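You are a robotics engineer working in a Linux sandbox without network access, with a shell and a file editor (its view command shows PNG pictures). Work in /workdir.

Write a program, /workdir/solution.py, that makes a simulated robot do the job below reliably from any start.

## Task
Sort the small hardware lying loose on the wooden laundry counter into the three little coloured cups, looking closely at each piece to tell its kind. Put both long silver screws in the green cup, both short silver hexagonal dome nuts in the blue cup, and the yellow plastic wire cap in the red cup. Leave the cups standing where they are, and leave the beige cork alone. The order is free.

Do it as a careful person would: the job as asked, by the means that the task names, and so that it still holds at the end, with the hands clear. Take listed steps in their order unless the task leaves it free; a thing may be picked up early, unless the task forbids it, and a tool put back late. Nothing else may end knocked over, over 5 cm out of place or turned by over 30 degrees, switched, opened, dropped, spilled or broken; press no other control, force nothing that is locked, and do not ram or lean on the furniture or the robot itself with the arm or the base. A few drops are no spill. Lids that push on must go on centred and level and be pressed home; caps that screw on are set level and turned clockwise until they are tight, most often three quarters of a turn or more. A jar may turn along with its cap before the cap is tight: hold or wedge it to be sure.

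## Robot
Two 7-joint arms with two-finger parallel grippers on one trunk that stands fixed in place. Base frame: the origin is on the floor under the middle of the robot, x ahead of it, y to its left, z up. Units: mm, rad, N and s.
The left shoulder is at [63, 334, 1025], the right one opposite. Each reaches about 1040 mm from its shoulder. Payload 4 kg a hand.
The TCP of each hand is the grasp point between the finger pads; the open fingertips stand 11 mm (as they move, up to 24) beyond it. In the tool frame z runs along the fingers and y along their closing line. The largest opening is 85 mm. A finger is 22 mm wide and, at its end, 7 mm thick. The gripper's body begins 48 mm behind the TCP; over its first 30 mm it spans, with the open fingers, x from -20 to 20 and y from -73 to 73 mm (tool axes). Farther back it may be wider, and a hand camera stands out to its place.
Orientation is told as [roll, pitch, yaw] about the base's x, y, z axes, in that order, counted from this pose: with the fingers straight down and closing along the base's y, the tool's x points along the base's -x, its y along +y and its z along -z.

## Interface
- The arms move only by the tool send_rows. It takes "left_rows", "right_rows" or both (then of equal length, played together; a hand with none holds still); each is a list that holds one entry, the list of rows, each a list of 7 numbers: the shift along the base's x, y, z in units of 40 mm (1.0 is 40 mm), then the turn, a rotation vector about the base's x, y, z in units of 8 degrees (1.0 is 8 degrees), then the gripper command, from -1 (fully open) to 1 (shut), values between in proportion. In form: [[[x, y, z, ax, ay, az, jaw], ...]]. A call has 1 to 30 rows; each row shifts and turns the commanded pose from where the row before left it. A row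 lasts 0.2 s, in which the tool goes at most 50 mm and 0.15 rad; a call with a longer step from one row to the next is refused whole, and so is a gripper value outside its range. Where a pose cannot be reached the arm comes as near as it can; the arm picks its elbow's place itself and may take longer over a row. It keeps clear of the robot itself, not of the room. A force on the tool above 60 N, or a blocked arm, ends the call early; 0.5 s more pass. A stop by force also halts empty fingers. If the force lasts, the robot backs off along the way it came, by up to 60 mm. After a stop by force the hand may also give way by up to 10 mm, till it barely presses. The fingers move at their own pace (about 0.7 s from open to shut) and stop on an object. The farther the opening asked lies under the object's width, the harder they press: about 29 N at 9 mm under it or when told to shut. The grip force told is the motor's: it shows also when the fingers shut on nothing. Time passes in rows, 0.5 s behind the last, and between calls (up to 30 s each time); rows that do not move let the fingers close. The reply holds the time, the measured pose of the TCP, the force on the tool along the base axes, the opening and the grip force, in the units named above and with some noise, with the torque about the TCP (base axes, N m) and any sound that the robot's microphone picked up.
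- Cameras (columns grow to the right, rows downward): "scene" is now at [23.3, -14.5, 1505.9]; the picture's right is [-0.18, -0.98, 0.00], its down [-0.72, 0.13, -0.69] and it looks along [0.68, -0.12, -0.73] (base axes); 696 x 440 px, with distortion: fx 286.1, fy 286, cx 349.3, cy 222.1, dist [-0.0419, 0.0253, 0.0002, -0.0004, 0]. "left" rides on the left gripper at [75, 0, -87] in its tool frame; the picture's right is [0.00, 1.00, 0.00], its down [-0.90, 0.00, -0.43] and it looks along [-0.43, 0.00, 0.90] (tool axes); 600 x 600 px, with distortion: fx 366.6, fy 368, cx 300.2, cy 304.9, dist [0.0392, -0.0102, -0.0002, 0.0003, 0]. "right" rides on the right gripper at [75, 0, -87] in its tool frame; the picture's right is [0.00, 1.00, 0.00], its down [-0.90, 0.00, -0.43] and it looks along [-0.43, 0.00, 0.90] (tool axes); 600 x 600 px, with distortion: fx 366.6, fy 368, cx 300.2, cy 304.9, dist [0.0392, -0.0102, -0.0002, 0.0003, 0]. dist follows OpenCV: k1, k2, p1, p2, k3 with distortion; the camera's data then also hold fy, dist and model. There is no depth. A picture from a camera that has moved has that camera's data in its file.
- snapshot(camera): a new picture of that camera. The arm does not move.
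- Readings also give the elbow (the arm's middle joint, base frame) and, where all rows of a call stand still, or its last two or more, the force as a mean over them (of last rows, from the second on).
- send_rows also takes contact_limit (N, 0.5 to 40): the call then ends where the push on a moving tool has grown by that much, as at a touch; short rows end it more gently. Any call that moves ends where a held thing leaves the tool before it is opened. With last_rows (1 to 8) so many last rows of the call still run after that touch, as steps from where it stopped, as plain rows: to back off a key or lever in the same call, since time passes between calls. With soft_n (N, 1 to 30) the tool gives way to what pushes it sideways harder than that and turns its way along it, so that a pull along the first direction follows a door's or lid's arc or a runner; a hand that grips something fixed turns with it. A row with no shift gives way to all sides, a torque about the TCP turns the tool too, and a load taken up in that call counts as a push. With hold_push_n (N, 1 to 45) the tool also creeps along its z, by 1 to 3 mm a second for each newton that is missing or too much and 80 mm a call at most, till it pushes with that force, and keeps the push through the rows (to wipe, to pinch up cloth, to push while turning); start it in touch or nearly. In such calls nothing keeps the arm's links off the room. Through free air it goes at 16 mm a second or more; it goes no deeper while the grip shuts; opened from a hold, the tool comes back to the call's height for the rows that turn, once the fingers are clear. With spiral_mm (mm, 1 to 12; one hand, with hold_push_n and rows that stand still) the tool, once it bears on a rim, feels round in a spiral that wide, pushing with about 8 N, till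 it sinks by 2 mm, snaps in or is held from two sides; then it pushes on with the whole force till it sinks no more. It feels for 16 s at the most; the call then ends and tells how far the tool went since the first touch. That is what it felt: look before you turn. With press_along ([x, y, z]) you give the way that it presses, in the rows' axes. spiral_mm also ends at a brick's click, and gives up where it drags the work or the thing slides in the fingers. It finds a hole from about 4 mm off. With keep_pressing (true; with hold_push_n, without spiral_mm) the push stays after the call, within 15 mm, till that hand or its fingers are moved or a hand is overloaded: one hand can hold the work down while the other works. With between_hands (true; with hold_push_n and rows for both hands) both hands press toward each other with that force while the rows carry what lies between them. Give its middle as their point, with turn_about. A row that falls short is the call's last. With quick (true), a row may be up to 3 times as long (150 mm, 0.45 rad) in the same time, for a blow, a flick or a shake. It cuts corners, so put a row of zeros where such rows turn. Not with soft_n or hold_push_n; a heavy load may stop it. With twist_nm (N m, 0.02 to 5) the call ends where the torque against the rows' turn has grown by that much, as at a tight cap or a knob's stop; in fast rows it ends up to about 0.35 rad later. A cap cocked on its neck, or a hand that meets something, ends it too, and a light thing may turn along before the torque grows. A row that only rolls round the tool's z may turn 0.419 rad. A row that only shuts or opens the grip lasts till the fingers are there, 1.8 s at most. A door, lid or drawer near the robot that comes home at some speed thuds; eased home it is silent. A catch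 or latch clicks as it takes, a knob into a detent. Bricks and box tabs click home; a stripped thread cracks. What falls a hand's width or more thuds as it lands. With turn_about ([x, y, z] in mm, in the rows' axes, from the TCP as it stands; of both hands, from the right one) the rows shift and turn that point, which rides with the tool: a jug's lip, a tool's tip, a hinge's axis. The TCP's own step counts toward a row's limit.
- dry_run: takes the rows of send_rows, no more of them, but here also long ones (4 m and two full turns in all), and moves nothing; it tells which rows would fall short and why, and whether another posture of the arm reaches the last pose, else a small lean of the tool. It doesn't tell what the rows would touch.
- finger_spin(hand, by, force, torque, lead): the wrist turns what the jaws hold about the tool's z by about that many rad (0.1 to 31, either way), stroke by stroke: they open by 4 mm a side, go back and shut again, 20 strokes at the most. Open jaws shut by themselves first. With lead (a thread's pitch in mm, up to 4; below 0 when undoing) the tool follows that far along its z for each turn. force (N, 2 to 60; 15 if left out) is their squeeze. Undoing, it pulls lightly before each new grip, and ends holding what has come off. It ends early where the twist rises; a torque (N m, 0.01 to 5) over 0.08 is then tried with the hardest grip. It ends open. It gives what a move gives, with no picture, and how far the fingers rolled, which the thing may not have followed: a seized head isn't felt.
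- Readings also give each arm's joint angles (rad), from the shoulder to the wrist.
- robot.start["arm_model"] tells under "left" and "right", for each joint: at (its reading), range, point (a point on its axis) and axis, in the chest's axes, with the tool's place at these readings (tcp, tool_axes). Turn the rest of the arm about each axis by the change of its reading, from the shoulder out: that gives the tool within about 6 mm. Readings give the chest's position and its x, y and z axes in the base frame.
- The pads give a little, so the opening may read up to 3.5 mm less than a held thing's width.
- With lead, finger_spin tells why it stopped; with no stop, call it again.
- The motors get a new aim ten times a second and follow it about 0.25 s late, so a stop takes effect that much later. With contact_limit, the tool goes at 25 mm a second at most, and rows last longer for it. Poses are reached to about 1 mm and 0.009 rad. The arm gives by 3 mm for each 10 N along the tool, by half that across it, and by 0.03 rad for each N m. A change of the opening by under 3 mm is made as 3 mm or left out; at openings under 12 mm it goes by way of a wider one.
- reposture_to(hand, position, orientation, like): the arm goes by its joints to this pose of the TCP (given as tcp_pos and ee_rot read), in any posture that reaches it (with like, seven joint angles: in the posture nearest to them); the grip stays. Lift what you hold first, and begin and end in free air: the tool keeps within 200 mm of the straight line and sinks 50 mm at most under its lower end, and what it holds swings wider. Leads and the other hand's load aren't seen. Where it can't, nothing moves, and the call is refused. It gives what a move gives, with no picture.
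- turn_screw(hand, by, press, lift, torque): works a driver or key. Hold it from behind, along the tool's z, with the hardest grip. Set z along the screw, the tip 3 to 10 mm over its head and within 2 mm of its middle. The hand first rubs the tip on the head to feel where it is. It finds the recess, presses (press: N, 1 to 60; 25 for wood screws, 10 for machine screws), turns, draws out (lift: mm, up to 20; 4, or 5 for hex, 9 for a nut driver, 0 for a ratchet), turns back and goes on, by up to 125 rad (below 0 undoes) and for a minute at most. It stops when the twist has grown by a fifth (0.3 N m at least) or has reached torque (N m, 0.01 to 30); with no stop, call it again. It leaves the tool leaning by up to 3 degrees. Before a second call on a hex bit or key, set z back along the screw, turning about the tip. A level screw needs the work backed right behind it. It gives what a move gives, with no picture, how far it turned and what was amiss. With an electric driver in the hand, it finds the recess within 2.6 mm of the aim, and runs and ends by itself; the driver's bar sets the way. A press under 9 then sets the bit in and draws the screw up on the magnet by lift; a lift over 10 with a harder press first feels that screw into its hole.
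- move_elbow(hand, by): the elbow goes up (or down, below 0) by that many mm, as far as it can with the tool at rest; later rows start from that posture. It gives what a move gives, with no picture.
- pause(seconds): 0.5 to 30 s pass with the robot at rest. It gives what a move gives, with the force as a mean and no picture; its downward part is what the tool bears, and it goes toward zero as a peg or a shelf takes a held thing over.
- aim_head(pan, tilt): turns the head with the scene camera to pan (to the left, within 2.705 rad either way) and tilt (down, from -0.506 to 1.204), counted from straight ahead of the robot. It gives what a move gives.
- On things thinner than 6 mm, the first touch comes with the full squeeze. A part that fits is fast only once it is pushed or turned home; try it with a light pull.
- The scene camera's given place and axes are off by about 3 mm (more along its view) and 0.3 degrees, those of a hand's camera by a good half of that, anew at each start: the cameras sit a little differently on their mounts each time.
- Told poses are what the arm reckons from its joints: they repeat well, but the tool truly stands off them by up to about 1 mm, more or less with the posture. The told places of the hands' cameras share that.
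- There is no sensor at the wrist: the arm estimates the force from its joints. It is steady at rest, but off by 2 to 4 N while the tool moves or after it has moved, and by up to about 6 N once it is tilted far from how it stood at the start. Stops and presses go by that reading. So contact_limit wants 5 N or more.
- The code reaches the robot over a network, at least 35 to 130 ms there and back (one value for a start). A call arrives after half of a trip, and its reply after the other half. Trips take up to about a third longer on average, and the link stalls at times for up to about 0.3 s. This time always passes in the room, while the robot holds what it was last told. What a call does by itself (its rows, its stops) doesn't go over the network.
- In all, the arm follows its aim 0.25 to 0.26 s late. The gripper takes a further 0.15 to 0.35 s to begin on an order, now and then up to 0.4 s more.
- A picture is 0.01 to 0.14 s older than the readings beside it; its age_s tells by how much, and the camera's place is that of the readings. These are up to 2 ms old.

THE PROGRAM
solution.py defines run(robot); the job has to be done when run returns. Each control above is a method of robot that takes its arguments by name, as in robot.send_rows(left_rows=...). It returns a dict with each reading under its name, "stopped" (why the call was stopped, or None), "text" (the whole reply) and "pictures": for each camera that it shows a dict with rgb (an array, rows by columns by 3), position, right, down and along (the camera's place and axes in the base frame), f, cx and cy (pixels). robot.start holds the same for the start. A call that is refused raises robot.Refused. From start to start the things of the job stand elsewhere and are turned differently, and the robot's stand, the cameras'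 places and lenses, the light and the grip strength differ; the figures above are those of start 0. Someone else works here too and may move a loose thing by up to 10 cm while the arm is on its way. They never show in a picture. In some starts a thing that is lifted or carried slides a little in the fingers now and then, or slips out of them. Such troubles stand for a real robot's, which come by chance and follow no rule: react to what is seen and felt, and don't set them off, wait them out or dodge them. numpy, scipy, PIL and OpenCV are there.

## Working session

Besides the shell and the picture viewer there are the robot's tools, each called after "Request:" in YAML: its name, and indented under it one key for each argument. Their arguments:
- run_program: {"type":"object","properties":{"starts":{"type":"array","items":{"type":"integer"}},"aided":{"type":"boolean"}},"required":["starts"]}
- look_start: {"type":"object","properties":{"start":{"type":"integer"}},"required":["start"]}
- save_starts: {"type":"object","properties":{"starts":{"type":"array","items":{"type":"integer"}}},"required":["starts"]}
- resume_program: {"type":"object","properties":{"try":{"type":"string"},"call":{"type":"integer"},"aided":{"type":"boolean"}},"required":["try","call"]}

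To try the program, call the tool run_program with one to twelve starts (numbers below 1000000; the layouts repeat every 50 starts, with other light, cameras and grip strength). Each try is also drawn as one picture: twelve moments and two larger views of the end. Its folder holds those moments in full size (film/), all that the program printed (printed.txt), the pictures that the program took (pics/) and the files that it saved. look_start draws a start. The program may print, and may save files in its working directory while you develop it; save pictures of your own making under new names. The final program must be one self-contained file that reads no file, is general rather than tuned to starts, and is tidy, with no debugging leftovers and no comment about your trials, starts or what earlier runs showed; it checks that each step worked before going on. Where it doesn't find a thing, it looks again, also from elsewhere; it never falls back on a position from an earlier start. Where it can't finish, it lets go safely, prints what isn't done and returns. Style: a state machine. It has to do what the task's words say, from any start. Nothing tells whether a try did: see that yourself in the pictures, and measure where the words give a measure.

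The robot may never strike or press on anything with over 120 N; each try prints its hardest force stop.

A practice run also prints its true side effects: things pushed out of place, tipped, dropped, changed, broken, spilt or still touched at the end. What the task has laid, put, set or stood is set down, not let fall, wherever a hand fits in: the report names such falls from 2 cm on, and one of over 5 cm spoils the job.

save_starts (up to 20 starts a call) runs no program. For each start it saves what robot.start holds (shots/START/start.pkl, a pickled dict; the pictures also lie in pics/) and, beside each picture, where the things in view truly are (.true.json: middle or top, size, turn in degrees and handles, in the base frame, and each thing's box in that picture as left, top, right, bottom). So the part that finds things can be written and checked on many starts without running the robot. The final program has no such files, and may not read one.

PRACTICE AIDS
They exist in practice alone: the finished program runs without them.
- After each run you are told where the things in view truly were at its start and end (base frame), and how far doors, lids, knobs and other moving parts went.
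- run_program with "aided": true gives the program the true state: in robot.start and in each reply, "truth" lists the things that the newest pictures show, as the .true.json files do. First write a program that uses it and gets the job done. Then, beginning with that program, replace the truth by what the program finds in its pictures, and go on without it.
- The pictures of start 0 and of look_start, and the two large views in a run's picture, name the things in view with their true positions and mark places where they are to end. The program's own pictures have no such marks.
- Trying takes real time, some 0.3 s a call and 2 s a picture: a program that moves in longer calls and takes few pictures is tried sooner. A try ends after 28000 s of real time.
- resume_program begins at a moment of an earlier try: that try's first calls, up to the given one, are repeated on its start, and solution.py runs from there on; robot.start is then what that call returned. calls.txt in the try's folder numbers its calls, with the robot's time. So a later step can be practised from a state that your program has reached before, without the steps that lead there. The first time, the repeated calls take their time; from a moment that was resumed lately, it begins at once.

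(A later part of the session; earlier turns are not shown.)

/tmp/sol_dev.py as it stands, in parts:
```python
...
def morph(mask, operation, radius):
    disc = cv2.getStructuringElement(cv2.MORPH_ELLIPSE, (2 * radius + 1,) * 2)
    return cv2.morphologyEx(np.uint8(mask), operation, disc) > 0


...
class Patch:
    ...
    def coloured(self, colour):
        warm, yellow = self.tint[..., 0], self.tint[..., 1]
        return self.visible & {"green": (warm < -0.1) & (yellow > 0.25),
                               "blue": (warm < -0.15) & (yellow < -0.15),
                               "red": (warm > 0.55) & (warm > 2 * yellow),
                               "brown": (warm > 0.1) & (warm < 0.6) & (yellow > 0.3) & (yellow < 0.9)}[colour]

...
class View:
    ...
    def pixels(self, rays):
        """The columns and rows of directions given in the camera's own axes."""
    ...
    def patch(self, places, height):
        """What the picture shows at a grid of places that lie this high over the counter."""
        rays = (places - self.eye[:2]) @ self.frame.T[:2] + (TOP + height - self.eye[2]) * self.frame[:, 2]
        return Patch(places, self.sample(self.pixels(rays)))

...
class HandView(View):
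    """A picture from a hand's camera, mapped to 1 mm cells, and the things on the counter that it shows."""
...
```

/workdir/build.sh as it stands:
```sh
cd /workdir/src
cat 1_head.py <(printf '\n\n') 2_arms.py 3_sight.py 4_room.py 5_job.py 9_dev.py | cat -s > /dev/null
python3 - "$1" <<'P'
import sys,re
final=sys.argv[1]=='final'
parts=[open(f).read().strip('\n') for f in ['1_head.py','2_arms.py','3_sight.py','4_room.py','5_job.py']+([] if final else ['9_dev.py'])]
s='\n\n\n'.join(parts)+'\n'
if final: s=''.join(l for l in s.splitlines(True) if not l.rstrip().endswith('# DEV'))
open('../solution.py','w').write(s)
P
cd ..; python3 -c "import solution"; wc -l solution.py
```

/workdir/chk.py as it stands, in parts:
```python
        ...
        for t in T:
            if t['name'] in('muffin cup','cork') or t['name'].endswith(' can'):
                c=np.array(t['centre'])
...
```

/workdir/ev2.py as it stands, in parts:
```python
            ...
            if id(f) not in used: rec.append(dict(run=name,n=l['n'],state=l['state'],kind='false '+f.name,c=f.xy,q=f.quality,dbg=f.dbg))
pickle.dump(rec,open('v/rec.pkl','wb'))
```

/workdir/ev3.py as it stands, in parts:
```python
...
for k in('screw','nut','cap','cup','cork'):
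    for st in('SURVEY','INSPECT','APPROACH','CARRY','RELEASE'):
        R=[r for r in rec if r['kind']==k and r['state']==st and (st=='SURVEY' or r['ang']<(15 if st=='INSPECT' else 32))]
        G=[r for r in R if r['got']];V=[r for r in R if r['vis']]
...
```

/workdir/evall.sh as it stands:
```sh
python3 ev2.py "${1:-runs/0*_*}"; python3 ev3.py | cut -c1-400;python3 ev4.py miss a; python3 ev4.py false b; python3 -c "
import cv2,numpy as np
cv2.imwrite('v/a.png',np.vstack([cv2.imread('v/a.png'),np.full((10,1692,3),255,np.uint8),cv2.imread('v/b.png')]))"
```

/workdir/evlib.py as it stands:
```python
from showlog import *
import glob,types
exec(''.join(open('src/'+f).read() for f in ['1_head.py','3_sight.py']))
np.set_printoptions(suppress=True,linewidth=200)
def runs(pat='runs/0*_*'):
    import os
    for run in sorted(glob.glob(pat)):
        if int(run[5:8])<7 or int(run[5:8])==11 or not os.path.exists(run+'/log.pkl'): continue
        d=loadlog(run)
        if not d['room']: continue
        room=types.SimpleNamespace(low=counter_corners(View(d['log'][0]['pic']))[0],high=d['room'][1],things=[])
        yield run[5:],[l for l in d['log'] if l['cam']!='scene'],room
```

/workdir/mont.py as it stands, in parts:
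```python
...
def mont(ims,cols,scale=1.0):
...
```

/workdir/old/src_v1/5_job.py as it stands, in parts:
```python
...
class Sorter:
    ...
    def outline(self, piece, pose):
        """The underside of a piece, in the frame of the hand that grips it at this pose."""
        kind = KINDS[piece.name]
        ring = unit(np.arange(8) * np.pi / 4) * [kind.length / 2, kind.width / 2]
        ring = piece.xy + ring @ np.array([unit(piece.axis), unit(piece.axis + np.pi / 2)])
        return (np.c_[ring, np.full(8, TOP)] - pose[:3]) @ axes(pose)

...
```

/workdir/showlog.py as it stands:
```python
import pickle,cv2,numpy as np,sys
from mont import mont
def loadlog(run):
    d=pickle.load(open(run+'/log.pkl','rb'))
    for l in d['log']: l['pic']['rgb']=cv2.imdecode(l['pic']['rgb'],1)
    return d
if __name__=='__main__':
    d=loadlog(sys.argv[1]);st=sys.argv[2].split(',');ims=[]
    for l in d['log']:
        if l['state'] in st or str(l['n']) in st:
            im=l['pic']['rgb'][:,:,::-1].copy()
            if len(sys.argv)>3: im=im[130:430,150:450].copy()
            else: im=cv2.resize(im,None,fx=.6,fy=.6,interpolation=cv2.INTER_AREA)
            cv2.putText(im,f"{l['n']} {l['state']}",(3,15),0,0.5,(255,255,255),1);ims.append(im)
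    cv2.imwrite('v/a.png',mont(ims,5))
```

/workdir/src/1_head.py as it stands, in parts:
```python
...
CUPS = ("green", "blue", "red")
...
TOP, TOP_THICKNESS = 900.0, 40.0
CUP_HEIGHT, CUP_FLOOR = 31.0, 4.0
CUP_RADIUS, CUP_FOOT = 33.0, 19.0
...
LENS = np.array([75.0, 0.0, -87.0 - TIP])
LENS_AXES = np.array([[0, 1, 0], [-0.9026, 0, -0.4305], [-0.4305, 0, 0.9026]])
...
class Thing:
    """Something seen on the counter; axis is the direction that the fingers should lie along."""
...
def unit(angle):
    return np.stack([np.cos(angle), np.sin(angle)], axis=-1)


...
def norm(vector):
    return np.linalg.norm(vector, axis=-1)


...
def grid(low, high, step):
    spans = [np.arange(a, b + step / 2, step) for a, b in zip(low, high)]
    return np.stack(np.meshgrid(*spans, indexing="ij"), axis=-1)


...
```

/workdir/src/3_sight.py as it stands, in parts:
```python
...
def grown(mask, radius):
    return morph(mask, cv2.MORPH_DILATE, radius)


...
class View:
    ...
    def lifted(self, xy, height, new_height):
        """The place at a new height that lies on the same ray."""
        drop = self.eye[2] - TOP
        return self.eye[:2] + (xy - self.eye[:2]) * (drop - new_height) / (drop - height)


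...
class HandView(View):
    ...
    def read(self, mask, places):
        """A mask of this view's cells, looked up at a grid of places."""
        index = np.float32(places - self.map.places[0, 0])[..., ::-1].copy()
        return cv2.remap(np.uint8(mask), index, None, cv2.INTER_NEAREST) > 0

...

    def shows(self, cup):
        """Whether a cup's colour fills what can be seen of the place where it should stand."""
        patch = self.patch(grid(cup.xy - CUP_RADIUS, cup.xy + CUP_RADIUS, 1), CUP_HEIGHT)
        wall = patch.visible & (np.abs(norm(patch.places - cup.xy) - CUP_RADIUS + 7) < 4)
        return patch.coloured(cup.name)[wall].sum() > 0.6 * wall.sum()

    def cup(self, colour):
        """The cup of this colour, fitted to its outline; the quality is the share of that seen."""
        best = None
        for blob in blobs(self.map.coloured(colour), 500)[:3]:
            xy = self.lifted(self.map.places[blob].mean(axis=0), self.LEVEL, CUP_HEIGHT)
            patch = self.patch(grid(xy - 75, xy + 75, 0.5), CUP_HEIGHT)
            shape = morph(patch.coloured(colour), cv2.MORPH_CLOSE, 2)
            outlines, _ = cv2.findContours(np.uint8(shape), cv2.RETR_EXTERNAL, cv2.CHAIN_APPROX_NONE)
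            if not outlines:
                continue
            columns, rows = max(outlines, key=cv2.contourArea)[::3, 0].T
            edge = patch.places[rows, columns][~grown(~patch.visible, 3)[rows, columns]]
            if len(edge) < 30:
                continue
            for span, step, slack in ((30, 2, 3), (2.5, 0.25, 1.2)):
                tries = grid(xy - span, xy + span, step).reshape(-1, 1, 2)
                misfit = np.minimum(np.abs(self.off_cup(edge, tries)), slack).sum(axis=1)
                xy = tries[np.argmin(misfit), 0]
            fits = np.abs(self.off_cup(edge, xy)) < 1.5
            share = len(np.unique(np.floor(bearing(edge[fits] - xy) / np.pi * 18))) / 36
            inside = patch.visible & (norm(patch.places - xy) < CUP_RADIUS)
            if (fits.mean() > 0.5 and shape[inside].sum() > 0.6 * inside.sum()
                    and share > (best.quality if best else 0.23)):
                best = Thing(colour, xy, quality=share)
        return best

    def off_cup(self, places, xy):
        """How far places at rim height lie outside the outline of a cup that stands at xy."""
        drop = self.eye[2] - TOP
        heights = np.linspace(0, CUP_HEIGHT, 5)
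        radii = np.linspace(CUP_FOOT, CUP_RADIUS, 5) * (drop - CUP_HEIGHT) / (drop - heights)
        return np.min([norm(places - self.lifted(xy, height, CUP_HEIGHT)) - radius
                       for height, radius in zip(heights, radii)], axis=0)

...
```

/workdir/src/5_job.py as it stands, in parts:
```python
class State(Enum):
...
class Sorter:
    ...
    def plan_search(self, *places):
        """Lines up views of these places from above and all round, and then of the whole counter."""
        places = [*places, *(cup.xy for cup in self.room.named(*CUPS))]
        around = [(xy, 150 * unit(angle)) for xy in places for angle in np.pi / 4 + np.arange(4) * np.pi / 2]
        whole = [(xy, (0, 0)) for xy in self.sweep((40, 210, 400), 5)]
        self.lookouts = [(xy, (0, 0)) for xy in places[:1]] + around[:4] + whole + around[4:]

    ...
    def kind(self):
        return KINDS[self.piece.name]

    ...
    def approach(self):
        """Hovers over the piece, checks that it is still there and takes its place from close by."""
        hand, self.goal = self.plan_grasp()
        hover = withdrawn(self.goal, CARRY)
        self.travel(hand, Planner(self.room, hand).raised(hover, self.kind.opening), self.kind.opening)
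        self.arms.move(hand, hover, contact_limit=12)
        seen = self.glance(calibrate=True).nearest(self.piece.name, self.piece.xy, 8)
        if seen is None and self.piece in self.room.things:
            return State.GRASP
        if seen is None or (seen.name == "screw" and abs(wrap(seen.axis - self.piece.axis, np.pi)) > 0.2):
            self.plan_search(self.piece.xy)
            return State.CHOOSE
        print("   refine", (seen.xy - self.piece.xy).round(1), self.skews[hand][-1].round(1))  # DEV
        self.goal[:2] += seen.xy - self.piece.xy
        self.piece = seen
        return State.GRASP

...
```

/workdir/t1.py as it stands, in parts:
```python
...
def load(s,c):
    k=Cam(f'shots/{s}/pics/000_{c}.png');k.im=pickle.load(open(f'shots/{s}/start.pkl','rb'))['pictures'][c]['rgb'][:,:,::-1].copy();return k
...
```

```bash
cd /workdir; cat > cupdbg.py <<'E'
from evlib import *
import sys
ims=[]
for name,log,room in runs(sys.argv[1]):
    for l in log:
        if l['state'] not in('CARRY','RELEASE'): continue
        HandView.pieces=lambda s:[];HandView.corks=lambda s:[]
        v=HandView(l['pic'],l['opening'],np.zeros(2),room)
        tip=v.eye+(-LENS@LENS_AXES.T)@v.frame
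        c=[c for c in v.cups if norm(c.xy-tip[:2])<25]
        if c: print(round(c[0].quality,2),end=' ');continue
        print('MISS',name,l['n'],end=' ')
        p=v.patch(grid(tip[:2]-60,tip[:2]+60,.4)[::-1,::-1],CUP_HEIGHT)
        rays=(p.places-v.eye[:2])@v.frame.T[:2]+(TOP+CUP_HEIGHT-v.eye[2])*v.frame[:,2]
        im=cv2.remap(l['pic']['rgb'],v.pixels(rays),None,1)[:,:,::-1].copy()
        m=np.dstack([p.coloured(k)*200+55*~p.visible for k in('blue','green','red')]).astype(np.uint8)
        cv2.putText(im,f"{name} {l['n']}",(2,12),0,0.45,(255,255,255),1)
        ims.append(np.hstack([im,m]))
    print()
if ims: cv2.imwrite('v/a.png',mont(ims,3))
E
python3 cupdbg.py 'runs/01[02]*'
```

```text
0.56 0.53 0.58 0.64 0.56 0.67 0.72 0.56 0.72 0.67 0.53 0.58 0.64 0.56 0.69 
0.56 0.5 0.5 0.69 0.56 0.67 0.61 0.56 0.61 0.69 0.58 0.67 0.67 0.56 MISS 010_start3 142 
0.72 0.56 0.67 0.53 0.56 0.5 0.72 0.56 0.64 0.61 0.53 0.58 0.61 0.5 0.72 
0.56 0.53 0.53 0.64 0.5 0.61 0.61 0.53 0.67 0.69 0.53 0.67 0.56 0.56 0.5 
0.58 0.47 0.56 0.5 0.47 0.5 0.61 MISS 012_start4 90 0.53 0.53 0.44 0.47 0.5 0.44 0.5 
0.61 0.47 0.67 0.5 0.42 0.47 0.47 0.44 0.44 MISS 012_start5 130 0.42 MISS 012_start5 136 0.47 0.42 MISS 012_start5 160 
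0.44 0.42 0.5 0.61 0.53 0.64 0.47 0.39 0.42 0.44 0.42 0.44 MISS 012_start6 139 0.39 MISS 012_start6 145 
0.47 0.5 MISS 012_start7 43 0.56 0.5 0.5 0.56 0.44 0.47 0.5 0.47 0.5 0.53 MISS 012_start7 138 MISS 012_start7 141 
0.5 0.53 0.58 0.39 0.53 0.39 0.67 0.53 0.69 0.69 0.58 0.69 MISS 012_start8 135 MISS 012_start8 137 0.39 0.72 
0.42 0.5 0.39 0.58 0.53 0.64 0.67 0.56 0.69 0.61 0.53 MISS 012_start9 117 0.69 0.56 0.67 
```

View /workdir/v/a.png

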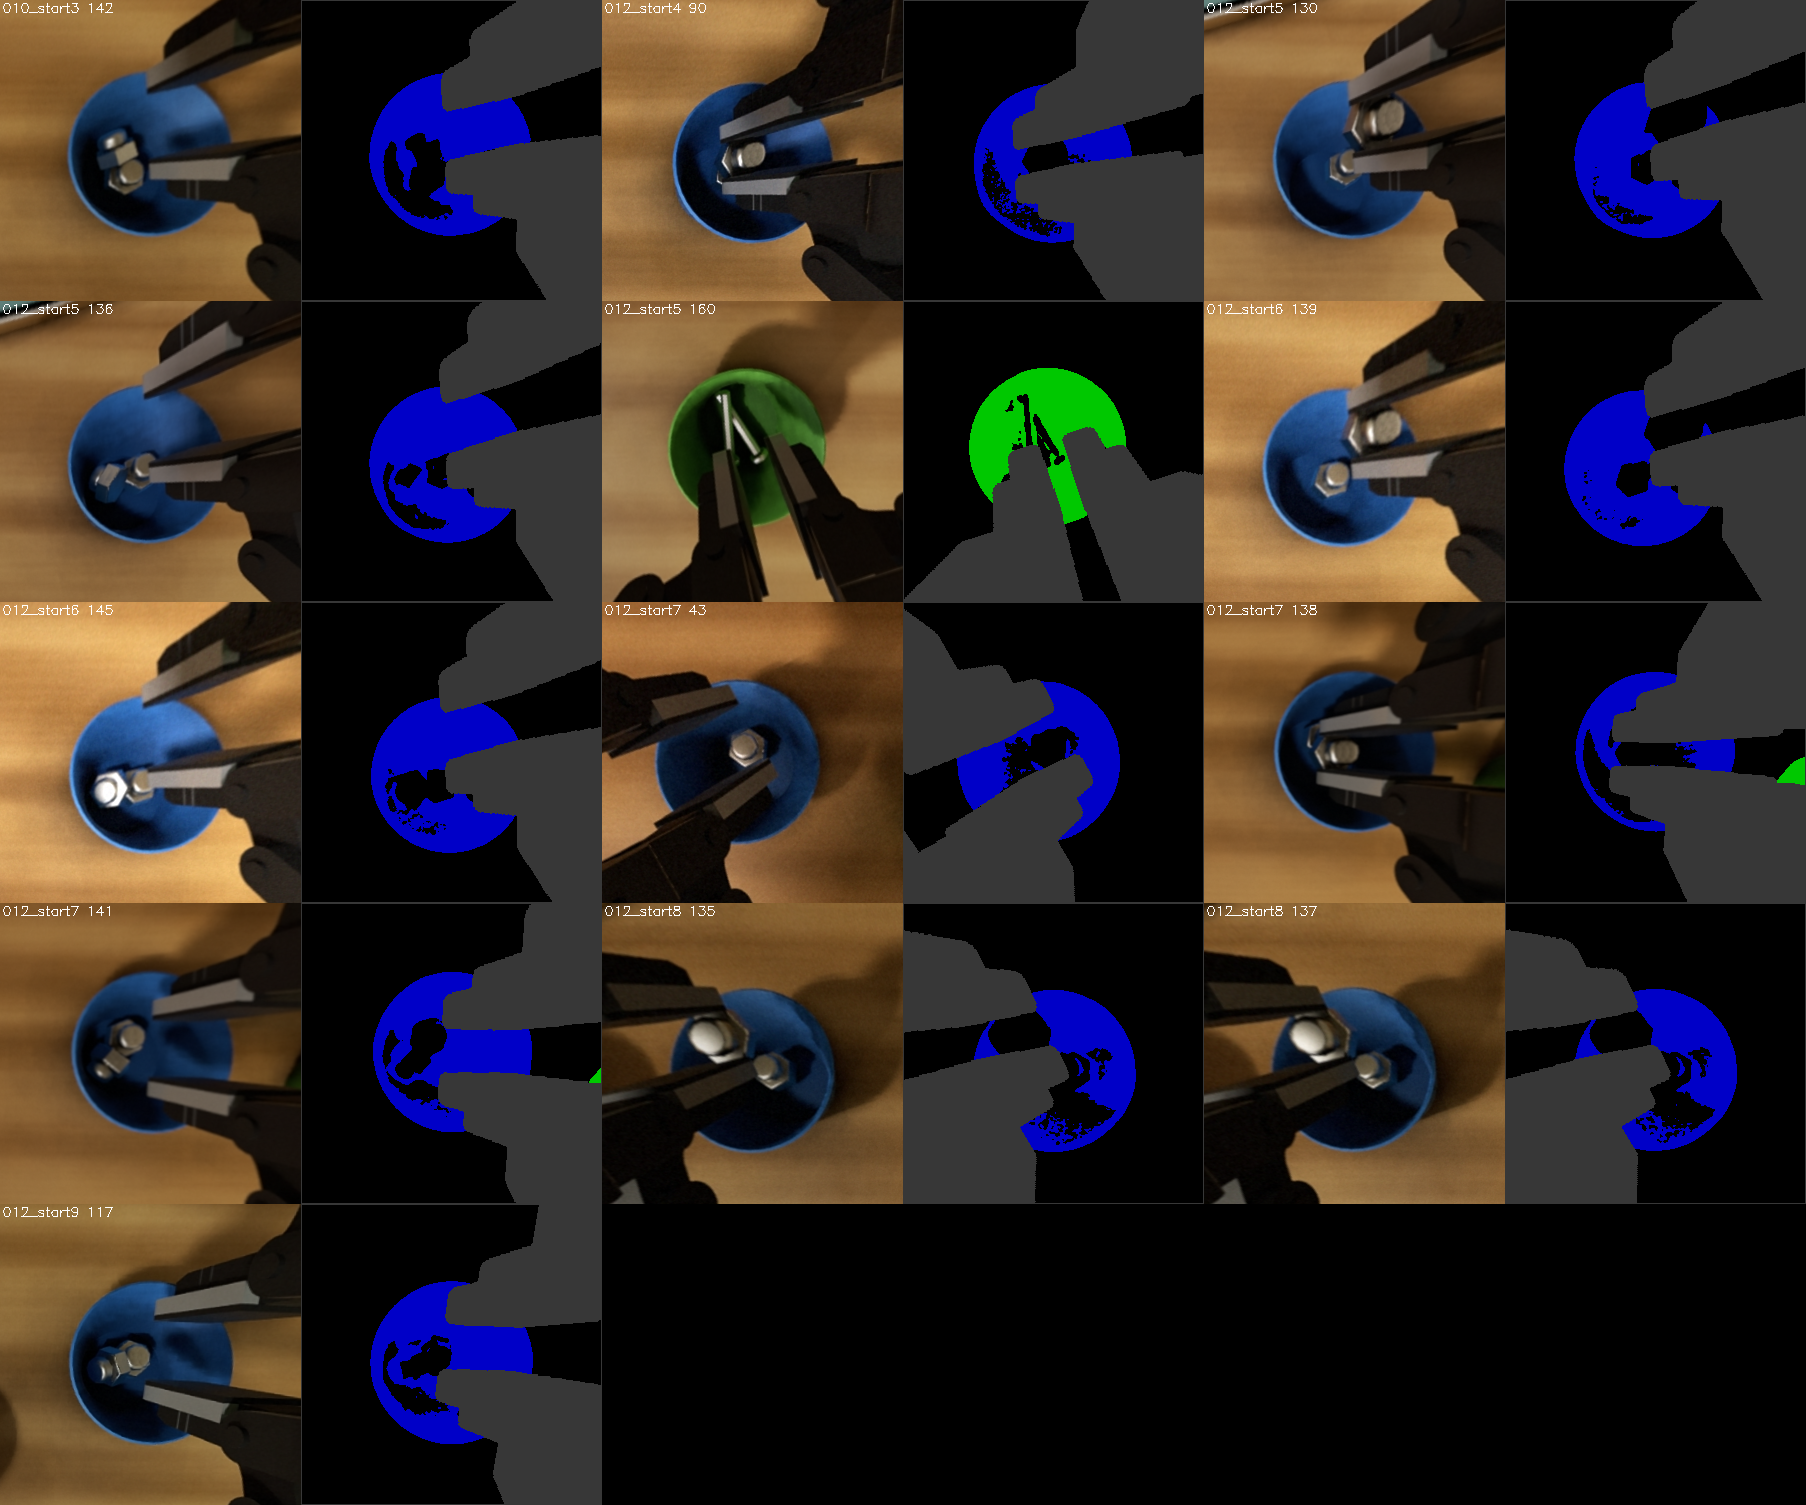

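```bash
cd /workdir; python3 - <<'E'
s=open('src/3_sight.py').read()
s=s.replace('''            columns, rows = max(outlines, key=cv2.contourArea)[::3, 0].T
            edge = patch.places[rows, columns][~grown(~patch.visible, 3)[rows, columns]]
''','''            outline = max(outlines, key=cv2.contourArea)
            hull = cv2.fillConvexPoly(np.uint8(shape) * 0, cv2.convexHull(outline), 1) > 0
            columns, rows = outline[::3, 0].T
            edge = patch.places[rows, columns][(grown(~hull, 4) & ~grown(~patch.visible, 3))[rows, columns]]
''')
s=s.replace("if (fits.mean() > 0.5 and shape[inside].sum() > 0.6 * inside.sum()","if (fits.mean() > 0.6 and shape[inside].sum() > 0.4 * inside.sum()")
a=s.index("    def shows(self, cup):");b=s.index("    def cup(self, colour):")
s=s[:a]+'''    def shows(self, cup):
        """Whether a cup still covers the place where it stood."""
        ring = cup.xy + (CUP_RADIUS - 6) * unit(np.linspace(0, 2 * np.pi, 90))[None]
        return self.read(self.wood, self.lifted(ring, CUP_HEIGHT, self.LEVEL)).mean() < 0.08

'''+s[b:]
open('src/3_sight.py','w').write(s)
s=open('src/5_job.py').read()
s=s.replace('''        if seen is None and self.piece in self.room.things:
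            return State.GRASP
''','''        if self.room.cup(self.kind.cup) is None:
            self.plan_search(self.piece.xy)
            return State.CHOOSE
        if seen is None and self.piece in self.room.things:
            return State.GRASP
''')
open('src/5_job.py','w').write(s)
s=open('cupdbg.py').read()
s=s.replace("<25]","<35]").replace("print(round(c[0].quality,2),end=' ')","print(round(c[0].quality,2),'' if v.shows(c[0]) else 'NOSHOW',''.join('x' if v.shows(Thing('',c[0].xy+10*unit(a*1.57))) else '' for a in range(4)),end='')")
open('cupdbg.py','w').write(s)
E
python3 cupdbg.py 'runs/01[02]*'; sed -i "s/for st in('SURVEY','INSPECT','APPROACH','CARRY','RELEASE')/for st in('SURVEY','INSPECT_PIECE','INSPECT_CUP','APPROACH','CARRY','RELEASE')/; s/st=='INSPECT'/'INSPECT' in st/" ev3.py; bash evall.sh 'runs/01[02]*' | cut -c1-200
```

```text
0.56  0.53  x0.58  0.64  xx0.56  xx0.67  xx0.72  x0.56  xx0.72  x0.67  x0.53  x0.58  x0.64  0.56  x0.69  
0.56  0.5  0.5  0.69  x0.56  x0.67  x0.61  x0.56  x0.61  0.69  x0.58  x0.67  x0.67  0.56  x0.69  
0.72  x0.56  x0.67  x0.53  0.56  0.5  0.72  x0.56  x0.64  x0.61  x0.53  xx0.58  0.61  0.5  0.72  
0.56  0.53  0.53  0.64  x0.5  x0.61  x0.61  0.53  xx0.67  0.69  x0.53  x0.67  x0.56  0.56  0.5  
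0.58  0.47  x0.56  0.5  0.47  x0.5  0.61  0.42  0.53  0.53  x0.44  x0.47  x0.5  x0.44  x0.5  x
0.61  xx0.47  xx0.67  x0.5  0.42  x0.47  0.47  0.44  0.44  0.42  0.42  MISS 012_start5 136 0.47  x0.42  x0.44  x
0.44  0.42  0.5  0.61  x0.53  xx0.64  0.47  x0.39  x0.42  x0.44  x0.42  x0.44  x0.44  0.39  0.44  
0.47  0.5  x0.56  x0.56  x0.5  x0.5  0.56  x0.44  x0.47  x0.5  x0.47  x0.5  x0.53  x0.5  0.53  
0.5  x0.53  xx0.58  0.39  x0.53  0.39  x0.67  x0.53  x0.69  x0.69  x0.58  x0.69  x0.56  0.58  0.39  0.72  
0.42  x0.5  x0.39  x0.58  x0.53  x0.64  0.67  x0.56  x0.69  x0.61  x0.53  0.67  0.69  x0.56  x0.67  x
screw SURVEY got 37/38 all 38/138 err [-0.34  0.37] [1.4  1.17] [2.95 2.77] yaw 0.1 1.3 3 dbg [1. 1. 1.]
screw INSPECT_PIECE got 20/20 all 20/20 err [-0.28  0.42] [0.83 0.9 ] [1.9  1.67] yaw -0.2 0.5 2 dbg [1. 1. 1.]
screw APPROACH got 1/1 all 20/22 err [-0.18  1.22] [0.63 0.9 ] [1.21 2.43] yaw 0.1 0.5 1 dbg [1. 1. 1.]
screw CARRY got 2/2 all 2/2 err [ 0.02 -0.32] [1.5  1.63] [1.51 1.95] yaw 1.2 0.3 2 dbg [1. 1. 1.]
screw RELEASE got 2/2 all 3/3 err [ 0.92 -1.26] [1.29 1.73] [1.87 2.52] yaw 1.5 0.7 2 dbg [1. 1. 1.]
nut SURVEY got 33/34 all 35/156 err [-0.63 -0.14] [1.75 0.99] [5.77 2.38] yaw 0.1 2.4 10 dbg [1. 1. 1.]
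nut INSPECT_PIECE got 25/25 all 25/25 err [-0.52  0.14] [0.9  1.13] [2.28 2.4 ] yaw 0.3 1.2 3 dbg [1. 1. 1.]
nut INSPECT_CUP got 3/3 all 3/3 err [ 0.66 -0.24] [0.79 0.34] [1.63 0.7 ] yaw -0.6 0.8 2 dbg [1. 1. 1.]
nut APPROACH got 20/21 all 21/22 err [-0.28 -0.66] [0.74 0.87] [1.52 2.17] yaw -0.2 1.0 2 dbg [1. 1. 1.]
cap SURVEY got 20/20 all 20/78 err [-0.06 -0.23] [1.25 1.26] [2.75 2.75] yaw 0.0 0.0 0 dbg [1. 1. 1.]
cap INSPECT_PIECE got 12/12 all 12/12 err [-0.21 -0.78] [0.53 0.91] [1.39 2.38] yaw 0.0 0.0 0 dbg [1. 1. 1.]
cap INSPECT_CUP got 1/1 all 1/1 err [-1.33  0.98] [0. 0.] [1.33 0.98] yaw 0.0 0.0 0 dbg [1. 1. 1.]
cap APPROACH got 12/12 all 12/12 err [-0.12 -0.07] [0.31 0.66] [0.88 1.43] yaw 0.0 0.0 0 dbg [1. 1. 1.]
cup SURVEY got 43/44 all 69/234 err [-0.   -0.53] [1.84 1.44] [6.29 3.95] yaw 0.0 0.0 0 dbg [0.25 0.38 0.81]
cup INSPECT_PIECE got 1/1 all 1/1 err [-0.17 -0.48] [0. 0.] [0.17 0.48] yaw 0.0 0.0 0 dbg [0.92 0.92 0.92]
cup INSPECT_CUP got 48/51 all 48/51 err [ 0.13 -0.46] [0.74 1.  ] [2.1  2.12] yaw 0.0 0.0 0 dbg [0.64 0.74 1.  ]
cup APPROACH got 3/4 all 12/18 err [-0.3  -0.65] [1.22 1.27] [3.01 2.36] yaw 0.0 0.0 0 dbg [0.33 0.39 0.46]
cup CARRY got 2/2 all 57/61 err [ 0.19 -0.36] [0.62 0.9 ] [1.67 2.97] yaw 0.0 0.0 0 dbg [0.33 0.44 0.58]
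cup RELEASE got 2/2 all 104/110 err [ 0.09 -0.33] [0.61 0.79] [1.49 3.08] yaw 0.0 0.0 0 dbg [0.25 0.4  0.53]
cork SURVEY got 11/12 all 11/78 err [-0.61 -0.88] [1.61 1.54] [4.  3.4] yaw 0.0 0.0 0 dbg [0.5  0.57 0.71]
cork INSPECT_PIECE got 1/1 all 1/1 err [-0.2  -1.17] [0. 0.] [0.2  1.17] yaw 0.0 0.0 0 dbg [0.69 0.69 0.69]
cork APPROACH got 3/4 all 3/6 err [0.33 0.4 ] [0.68 1.27] [1.03 2.1 ] yaw 0.0 0.0 0 dbg [0.51 0.53 0.58]
cork CARRY got 1/1 all 1/1 err [-0.51 -1.52] [0. 0.] [0.51 1.52] yaw 0.0 0.0 0 dbg [0.62 0.62 0.62]
cork RELEASE got 1/1 all 1/1 err [ 0.61 -1.38] [0. 0.] [0.61 1.38] yaw 0.0 0.0 0 dbg [0.63 0.63 0.63]
missed [('010_start10', 21, 'nut', 37), ('010_start10', 27, 'cup', 56), ('010_start10', 27, 'screw', 51), ('010_start10', 27, 'cup', 55), ('010_start10', 30, 'nut', 30), ('010_start3', 73, 'cap', 40),
false cork 1 [0.49 0.49 0.49 0.49]
```

```bash
cd /workdir; cat > cupdbg2.py <<'E'
from evlib import *
import sys
rec=pickle.load(open('v/rec.pkl','rb'));ims=[];cache={}
HandView.pieces=lambda s:[];HandView.corks=lambda s:[]
for r in rec:
    if r['kind']=='cup' and not r['got'] and r['ang']<(35 if r['vis'] else 22):
        if r['run'] not in cache: cache={r['run']:next(runs('runs/'+r['run']))}
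        _,log,room=cache[r['run']];l=[l for l in log if l['n']==r['n']][0]
        v=HandView(l['pic'],l['opening'],np.zeros(2),room);c=r['c'][:2]
        p=v.patch(grid(c-60,c+60,.4)[::-1,::-1],CUP_HEIGHT)
        rays=(p.places-v.eye[:2])@v.frame.T[:2]+(TOP+CUP_HEIGHT-v.eye[2])*v.frame[:,2]
        im=cv2.remap(l['pic']['rgb'],v.pixels(rays),None,1)[:,:,::-1].copy()
        m=np.dstack([p.coloured(k)*200+55*~p.visible for k in('blue','green','red')]).astype(np.uint8)
        cv2.putText(im,f"{r['run']} {l['n']} {l['state']}",(2,12),0,0.45,(255,255,255),1)
        ims.append(np.hstack([im,m]));print(r['run'],r['n'],c,v.cups)
if ims: cv2.imwrite('v/a.png',mont(ims[:15],3))
E
python3 cupdbg2.py | cut -c1-250
```

```text
012_start5 98 [845. -79.] []
012_start5 115 [845. -79.] []
012_start5 117 [845. -79.] []
012_start5 139 [845. -79.] []
012_start6 16 [ 827. -117.] [Thing(name='green', xy=array([ 760.92453228, -232.16905121]), axis=0.0, period=0.0, quality=0.5833333333333334, dbg=()), Thing(name='red', xy=array([703.32693216,  44.25278847]), axis=0.0, period=0.0, quality=0.6388888888
012_start6 26 [ 827. -117.] [Thing(name='green', xy=array([ 760.94850582, -231.86829439]), axis=0.0, period=0.0, quality=0.5555555555555556, dbg=())]
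012_start6 48 [ 827. -117.] [Thing(name='green', xy=array([ 761.46189386, -232.10470892]), axis=0.0, period=0.0, quality=0.2777777777777778, dbg=())]
012_start6 126 [ 827. -117.] [Thing(name='green', xy=array([ 760.87568054, -232.17480161]), axis=0.0, period=0.0, quality=0.4444444444444444, dbg=())]
012_start6 151 [ 827. -117.] [Thing(name='green', xy=array([ 760.76760753, -232.2696402 ]), axis=0.0, period=0.0, quality=0.3888888888888889, dbg=())]
```

View /workdir/v/a.png

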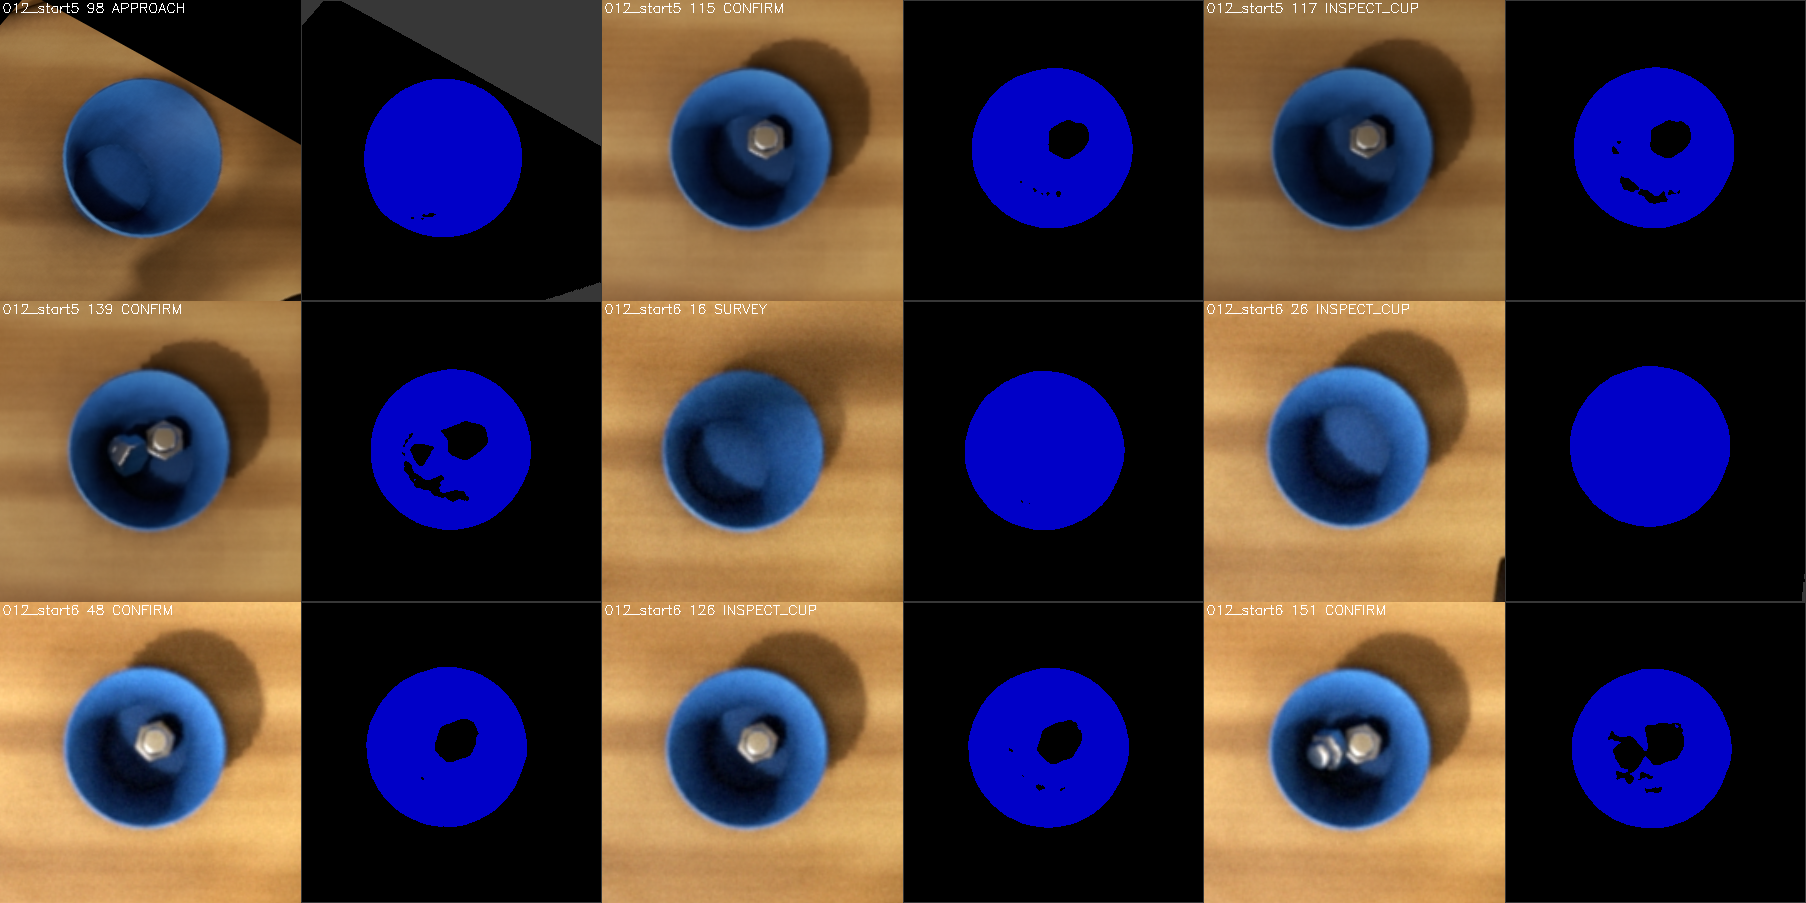

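```bash
cd /workdir; cat > cupdbg3.py <<'E'
from evlib import *
HandView.pieces=lambda s:[];HandView.corks=lambda s:[];HandView.cup=lambda s,c:None
R={}
for name,log,room in runs('runs/01[02]*'):
    for l in log:
        if l['state'] not in('INSPECT_CUP','CARRY'): continue
        v=HandView(l['pic'],l['opening'],np.zeros(2),room)
        C=[np.array(t['centre'][:2]) for t in l['truth'] if t['name']=='muffin cup']
        if not C: continue
        c=min(C,key=lambda c:norm(c-v.eye[:2]))
        p=v.patch(grid(c-45,c+45,.5),CUP_HEIGHT)
        k=max(CUPS,key=lambda k:p.coloured(k).sum())
        sh=morph(p.coloured(k),cv2.MORPH_CLOSE,2)
        o=max(cv2.findContours(np.uint8(sh),0,1)[0],key=cv2.contourArea);hull=cv2.fillConvexPoly(np.uint8(sh)*0,cv2.convexHull(o),1)>0
        cc,rr=o[:,0].T;e=p.places[rr,cc][(grown(~hull,4)&~grown(~p.visible,3))[rr,cc]]
        for _ in range(3):
            A=np.c_[2*e,np.ones(len(e))];s=np.linalg.lstsq(A,(e**2).sum(1),rcond=None)[0];r=np.sqrt(s[2]+s[:2]@s[:2]);res=norm(e-s[:2])-r;e=e[abs(res)<max(2*res.std(),.6)]
        R.setdefault((k,l['state']),[]).append((r,res.std(),*(s[:2]-c)))
for k in sorted(R): a=np.array(R[k]);print(k,len(a),'r',np.percentile(a[:,0],[0,50,100]).round(1),'res',a[:,1].max().round(2),'err',a[:,2:].std(0).round(2),abs(a[:,2:]).max(0).round(1))
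E
python3 cupdbg3.py
```

```text
Traceback (most recent call last):
  File "/workdir/cupdbg3.py", line 14, in <module>
    o=max(cv2.findContours(np.uint8(sh),0,1)[0],key=cv2.contourArea);hull=cv2.fillConvexPoly(np.uint8(sh)*0,cv2.convexHull(o),1)>0
ValueError: max() iterable argument is empty
```

```bash
cd /workdir; sed -i 's/^        sh=morph(p.coloured(k),cv2.MORPH_CLOSE,2)/&\n        if sh.sum()<3000: continue/' cupdbg3.py; python3 cupdbg3.py
```

```text
('blue', 'CARRY') 18 r [31.  32.2 32.9] res 0.22 err [1.   1.79] [2.1 3.5]
('blue', 'INSPECT_CUP') 20 r [31.7 32.3 32.9] res 0.22 err [1.01 1.62] [2.  3.1]
('green', 'CARRY') 18 r [31.3 32.4 33.2] res 0.23 err [0.93 1.42] [3.2 2.4]
('green', 'INSPECT_CUP') 20 r [32.  32.7 33.2] res 0.23 err [0.87 1.6 ] [1.7 3.6]
('red', 'CARRY') 11 r [31.9 32.6 33.5] res 0.23 err [1.11 1.07] [2.6 1.9]
('red', 'INSPECT_CUP') 11 r [32.3 32.9 33.3] res 0.26 err [1.44 1.18] [2.5 2.6]
```

```bash
cd /workdir; python3 - <<'E'
s=open('src/3_sight.py').read()
a=s.index("            for span, step, slack in");b=s.index("            share = len(")
s=s[:a]+'''            for span, step, slack in ((30, 2, 3), (3, 0.25, 0.8)):
                tries = grid(xy - span, xy + span, step).reshape(-1, 1, 2)
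                off = self.off_cup(edge, tries)
                off -= np.clip(np.median(off, axis=1, keepdims=True), -2, 0.5)      # blur shifts the edge
                chosen = np.argmin(np.minimum(np.abs(off), slack).sum(axis=1))
                xy, fits = tries[chosen, 0], np.abs(off[chosen]) < 1.2
'''+s[b:]
open('src/3_sight.py','w').write(s)
E
python3 cupdbg.py 'runs/01[02]*' | grep -c 'MISS\|NOSHOW'; bash evall.sh 'runs/01[02]*' | cut -c1-200 | grep '^cup\|false\|miss';  python3 cupdbg2.py | cut -c1-100
```

```text
0
cup SURVEY got 44/44 all 70/234 err [ 0.02 -0.23] [2.12 1.47] [6.79 3.19] yaw 0.0 0.0 0 dbg [0.25 0.44 1.  ]
cup INSPECT_PIECE got 1/1 all 1/1 err [-0.92 -0.48] [0. 0.] [0.92 0.48] yaw 0.0 0.0 0 dbg [0.97 0.97 0.97]
cup INSPECT_CUP got 51/51 all 51/51 err [ 0.08 -0.45] [0.85 0.84] [2.1  2.12] yaw 0.0 0.0 0 dbg [1. 1. 1.]
cup APPROACH got 4/4 all 13/18 err [-0.8  -0.09] [1.63 1.79] [3.88 2.86] yaw 0.0 0.0 0 dbg [0.33 0.36 0.47]
cup CARRY got 2/2 all 57/61 err [-0.03 -1.04] [0.58 0.83] [1.7  3.46] yaw 0.0 0.0 0 dbg [0.33 0.47 0.64]
cup RELEASE got 2/2 all 104/110 err [-0.1  -1.12] [0.57 0.74] [1.47 3.36] yaw 0.0 0.0 0 dbg [0.28 0.5  0.58]
missed [('010_start10', 21, 'nut', 37), ('010_start10', 27, 'cup', 56), ('010_start10', 27, 'screw', 51), ('010_start10', 27, 'cup', 55), ('010_start10', 30, 'nut', 30), ('010_start3', 73, 'cap', 40),
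false cork 1 [0.49 0.49 0.49 0.49]
```

```bash
cd /workdir; bash build.sh dev; mkdir -p old/v2a; cp src/*.py old/v2a/; python3 - <<'E'
import pickle,numpy as np
rec=pickle.load(open('v/rec.pkl','rb'));R={}
for r in rec:
    if r['kind']=='cup' and r.get('got') and r['state']=='CARRY' and r['ang']<35: R.setdefault((r['run'][4:],r['cam'][0]),[]).append(r['err'])
print({k:np.mean(v,0).round(1).tolist() for k,v in R.items()})
E
```

```text
1154 solution.py
{('start10', 'l'): [-0.1, -1.0], ('start10', 'r'): [-0.0, -0.7], ('start3', 'r'): [-0.1, -1.1], ('start0', 'r'): [0.0, -1.8], ('start2', 'r'): [0.3, -1.2], ('start4', 'r'): [0.0, -0.4], ('start5', 'l'): [-0.5, -1.7], ('start5', 'r'): [-0.2, -0.7], ('start6', 'r'): [0.6, -0.6], ('start6', 'l'): [0.1, -1.5], ('start7', 'l'): [0.0, -0.6], ('start7', 'r'): [0.1, -0.8], ('start8', 'r'): [0.5, -0.8], ('start9', 'l'): [-0.0, -1.3], ('start9', 'r'): [0.1, -0.2]}
```

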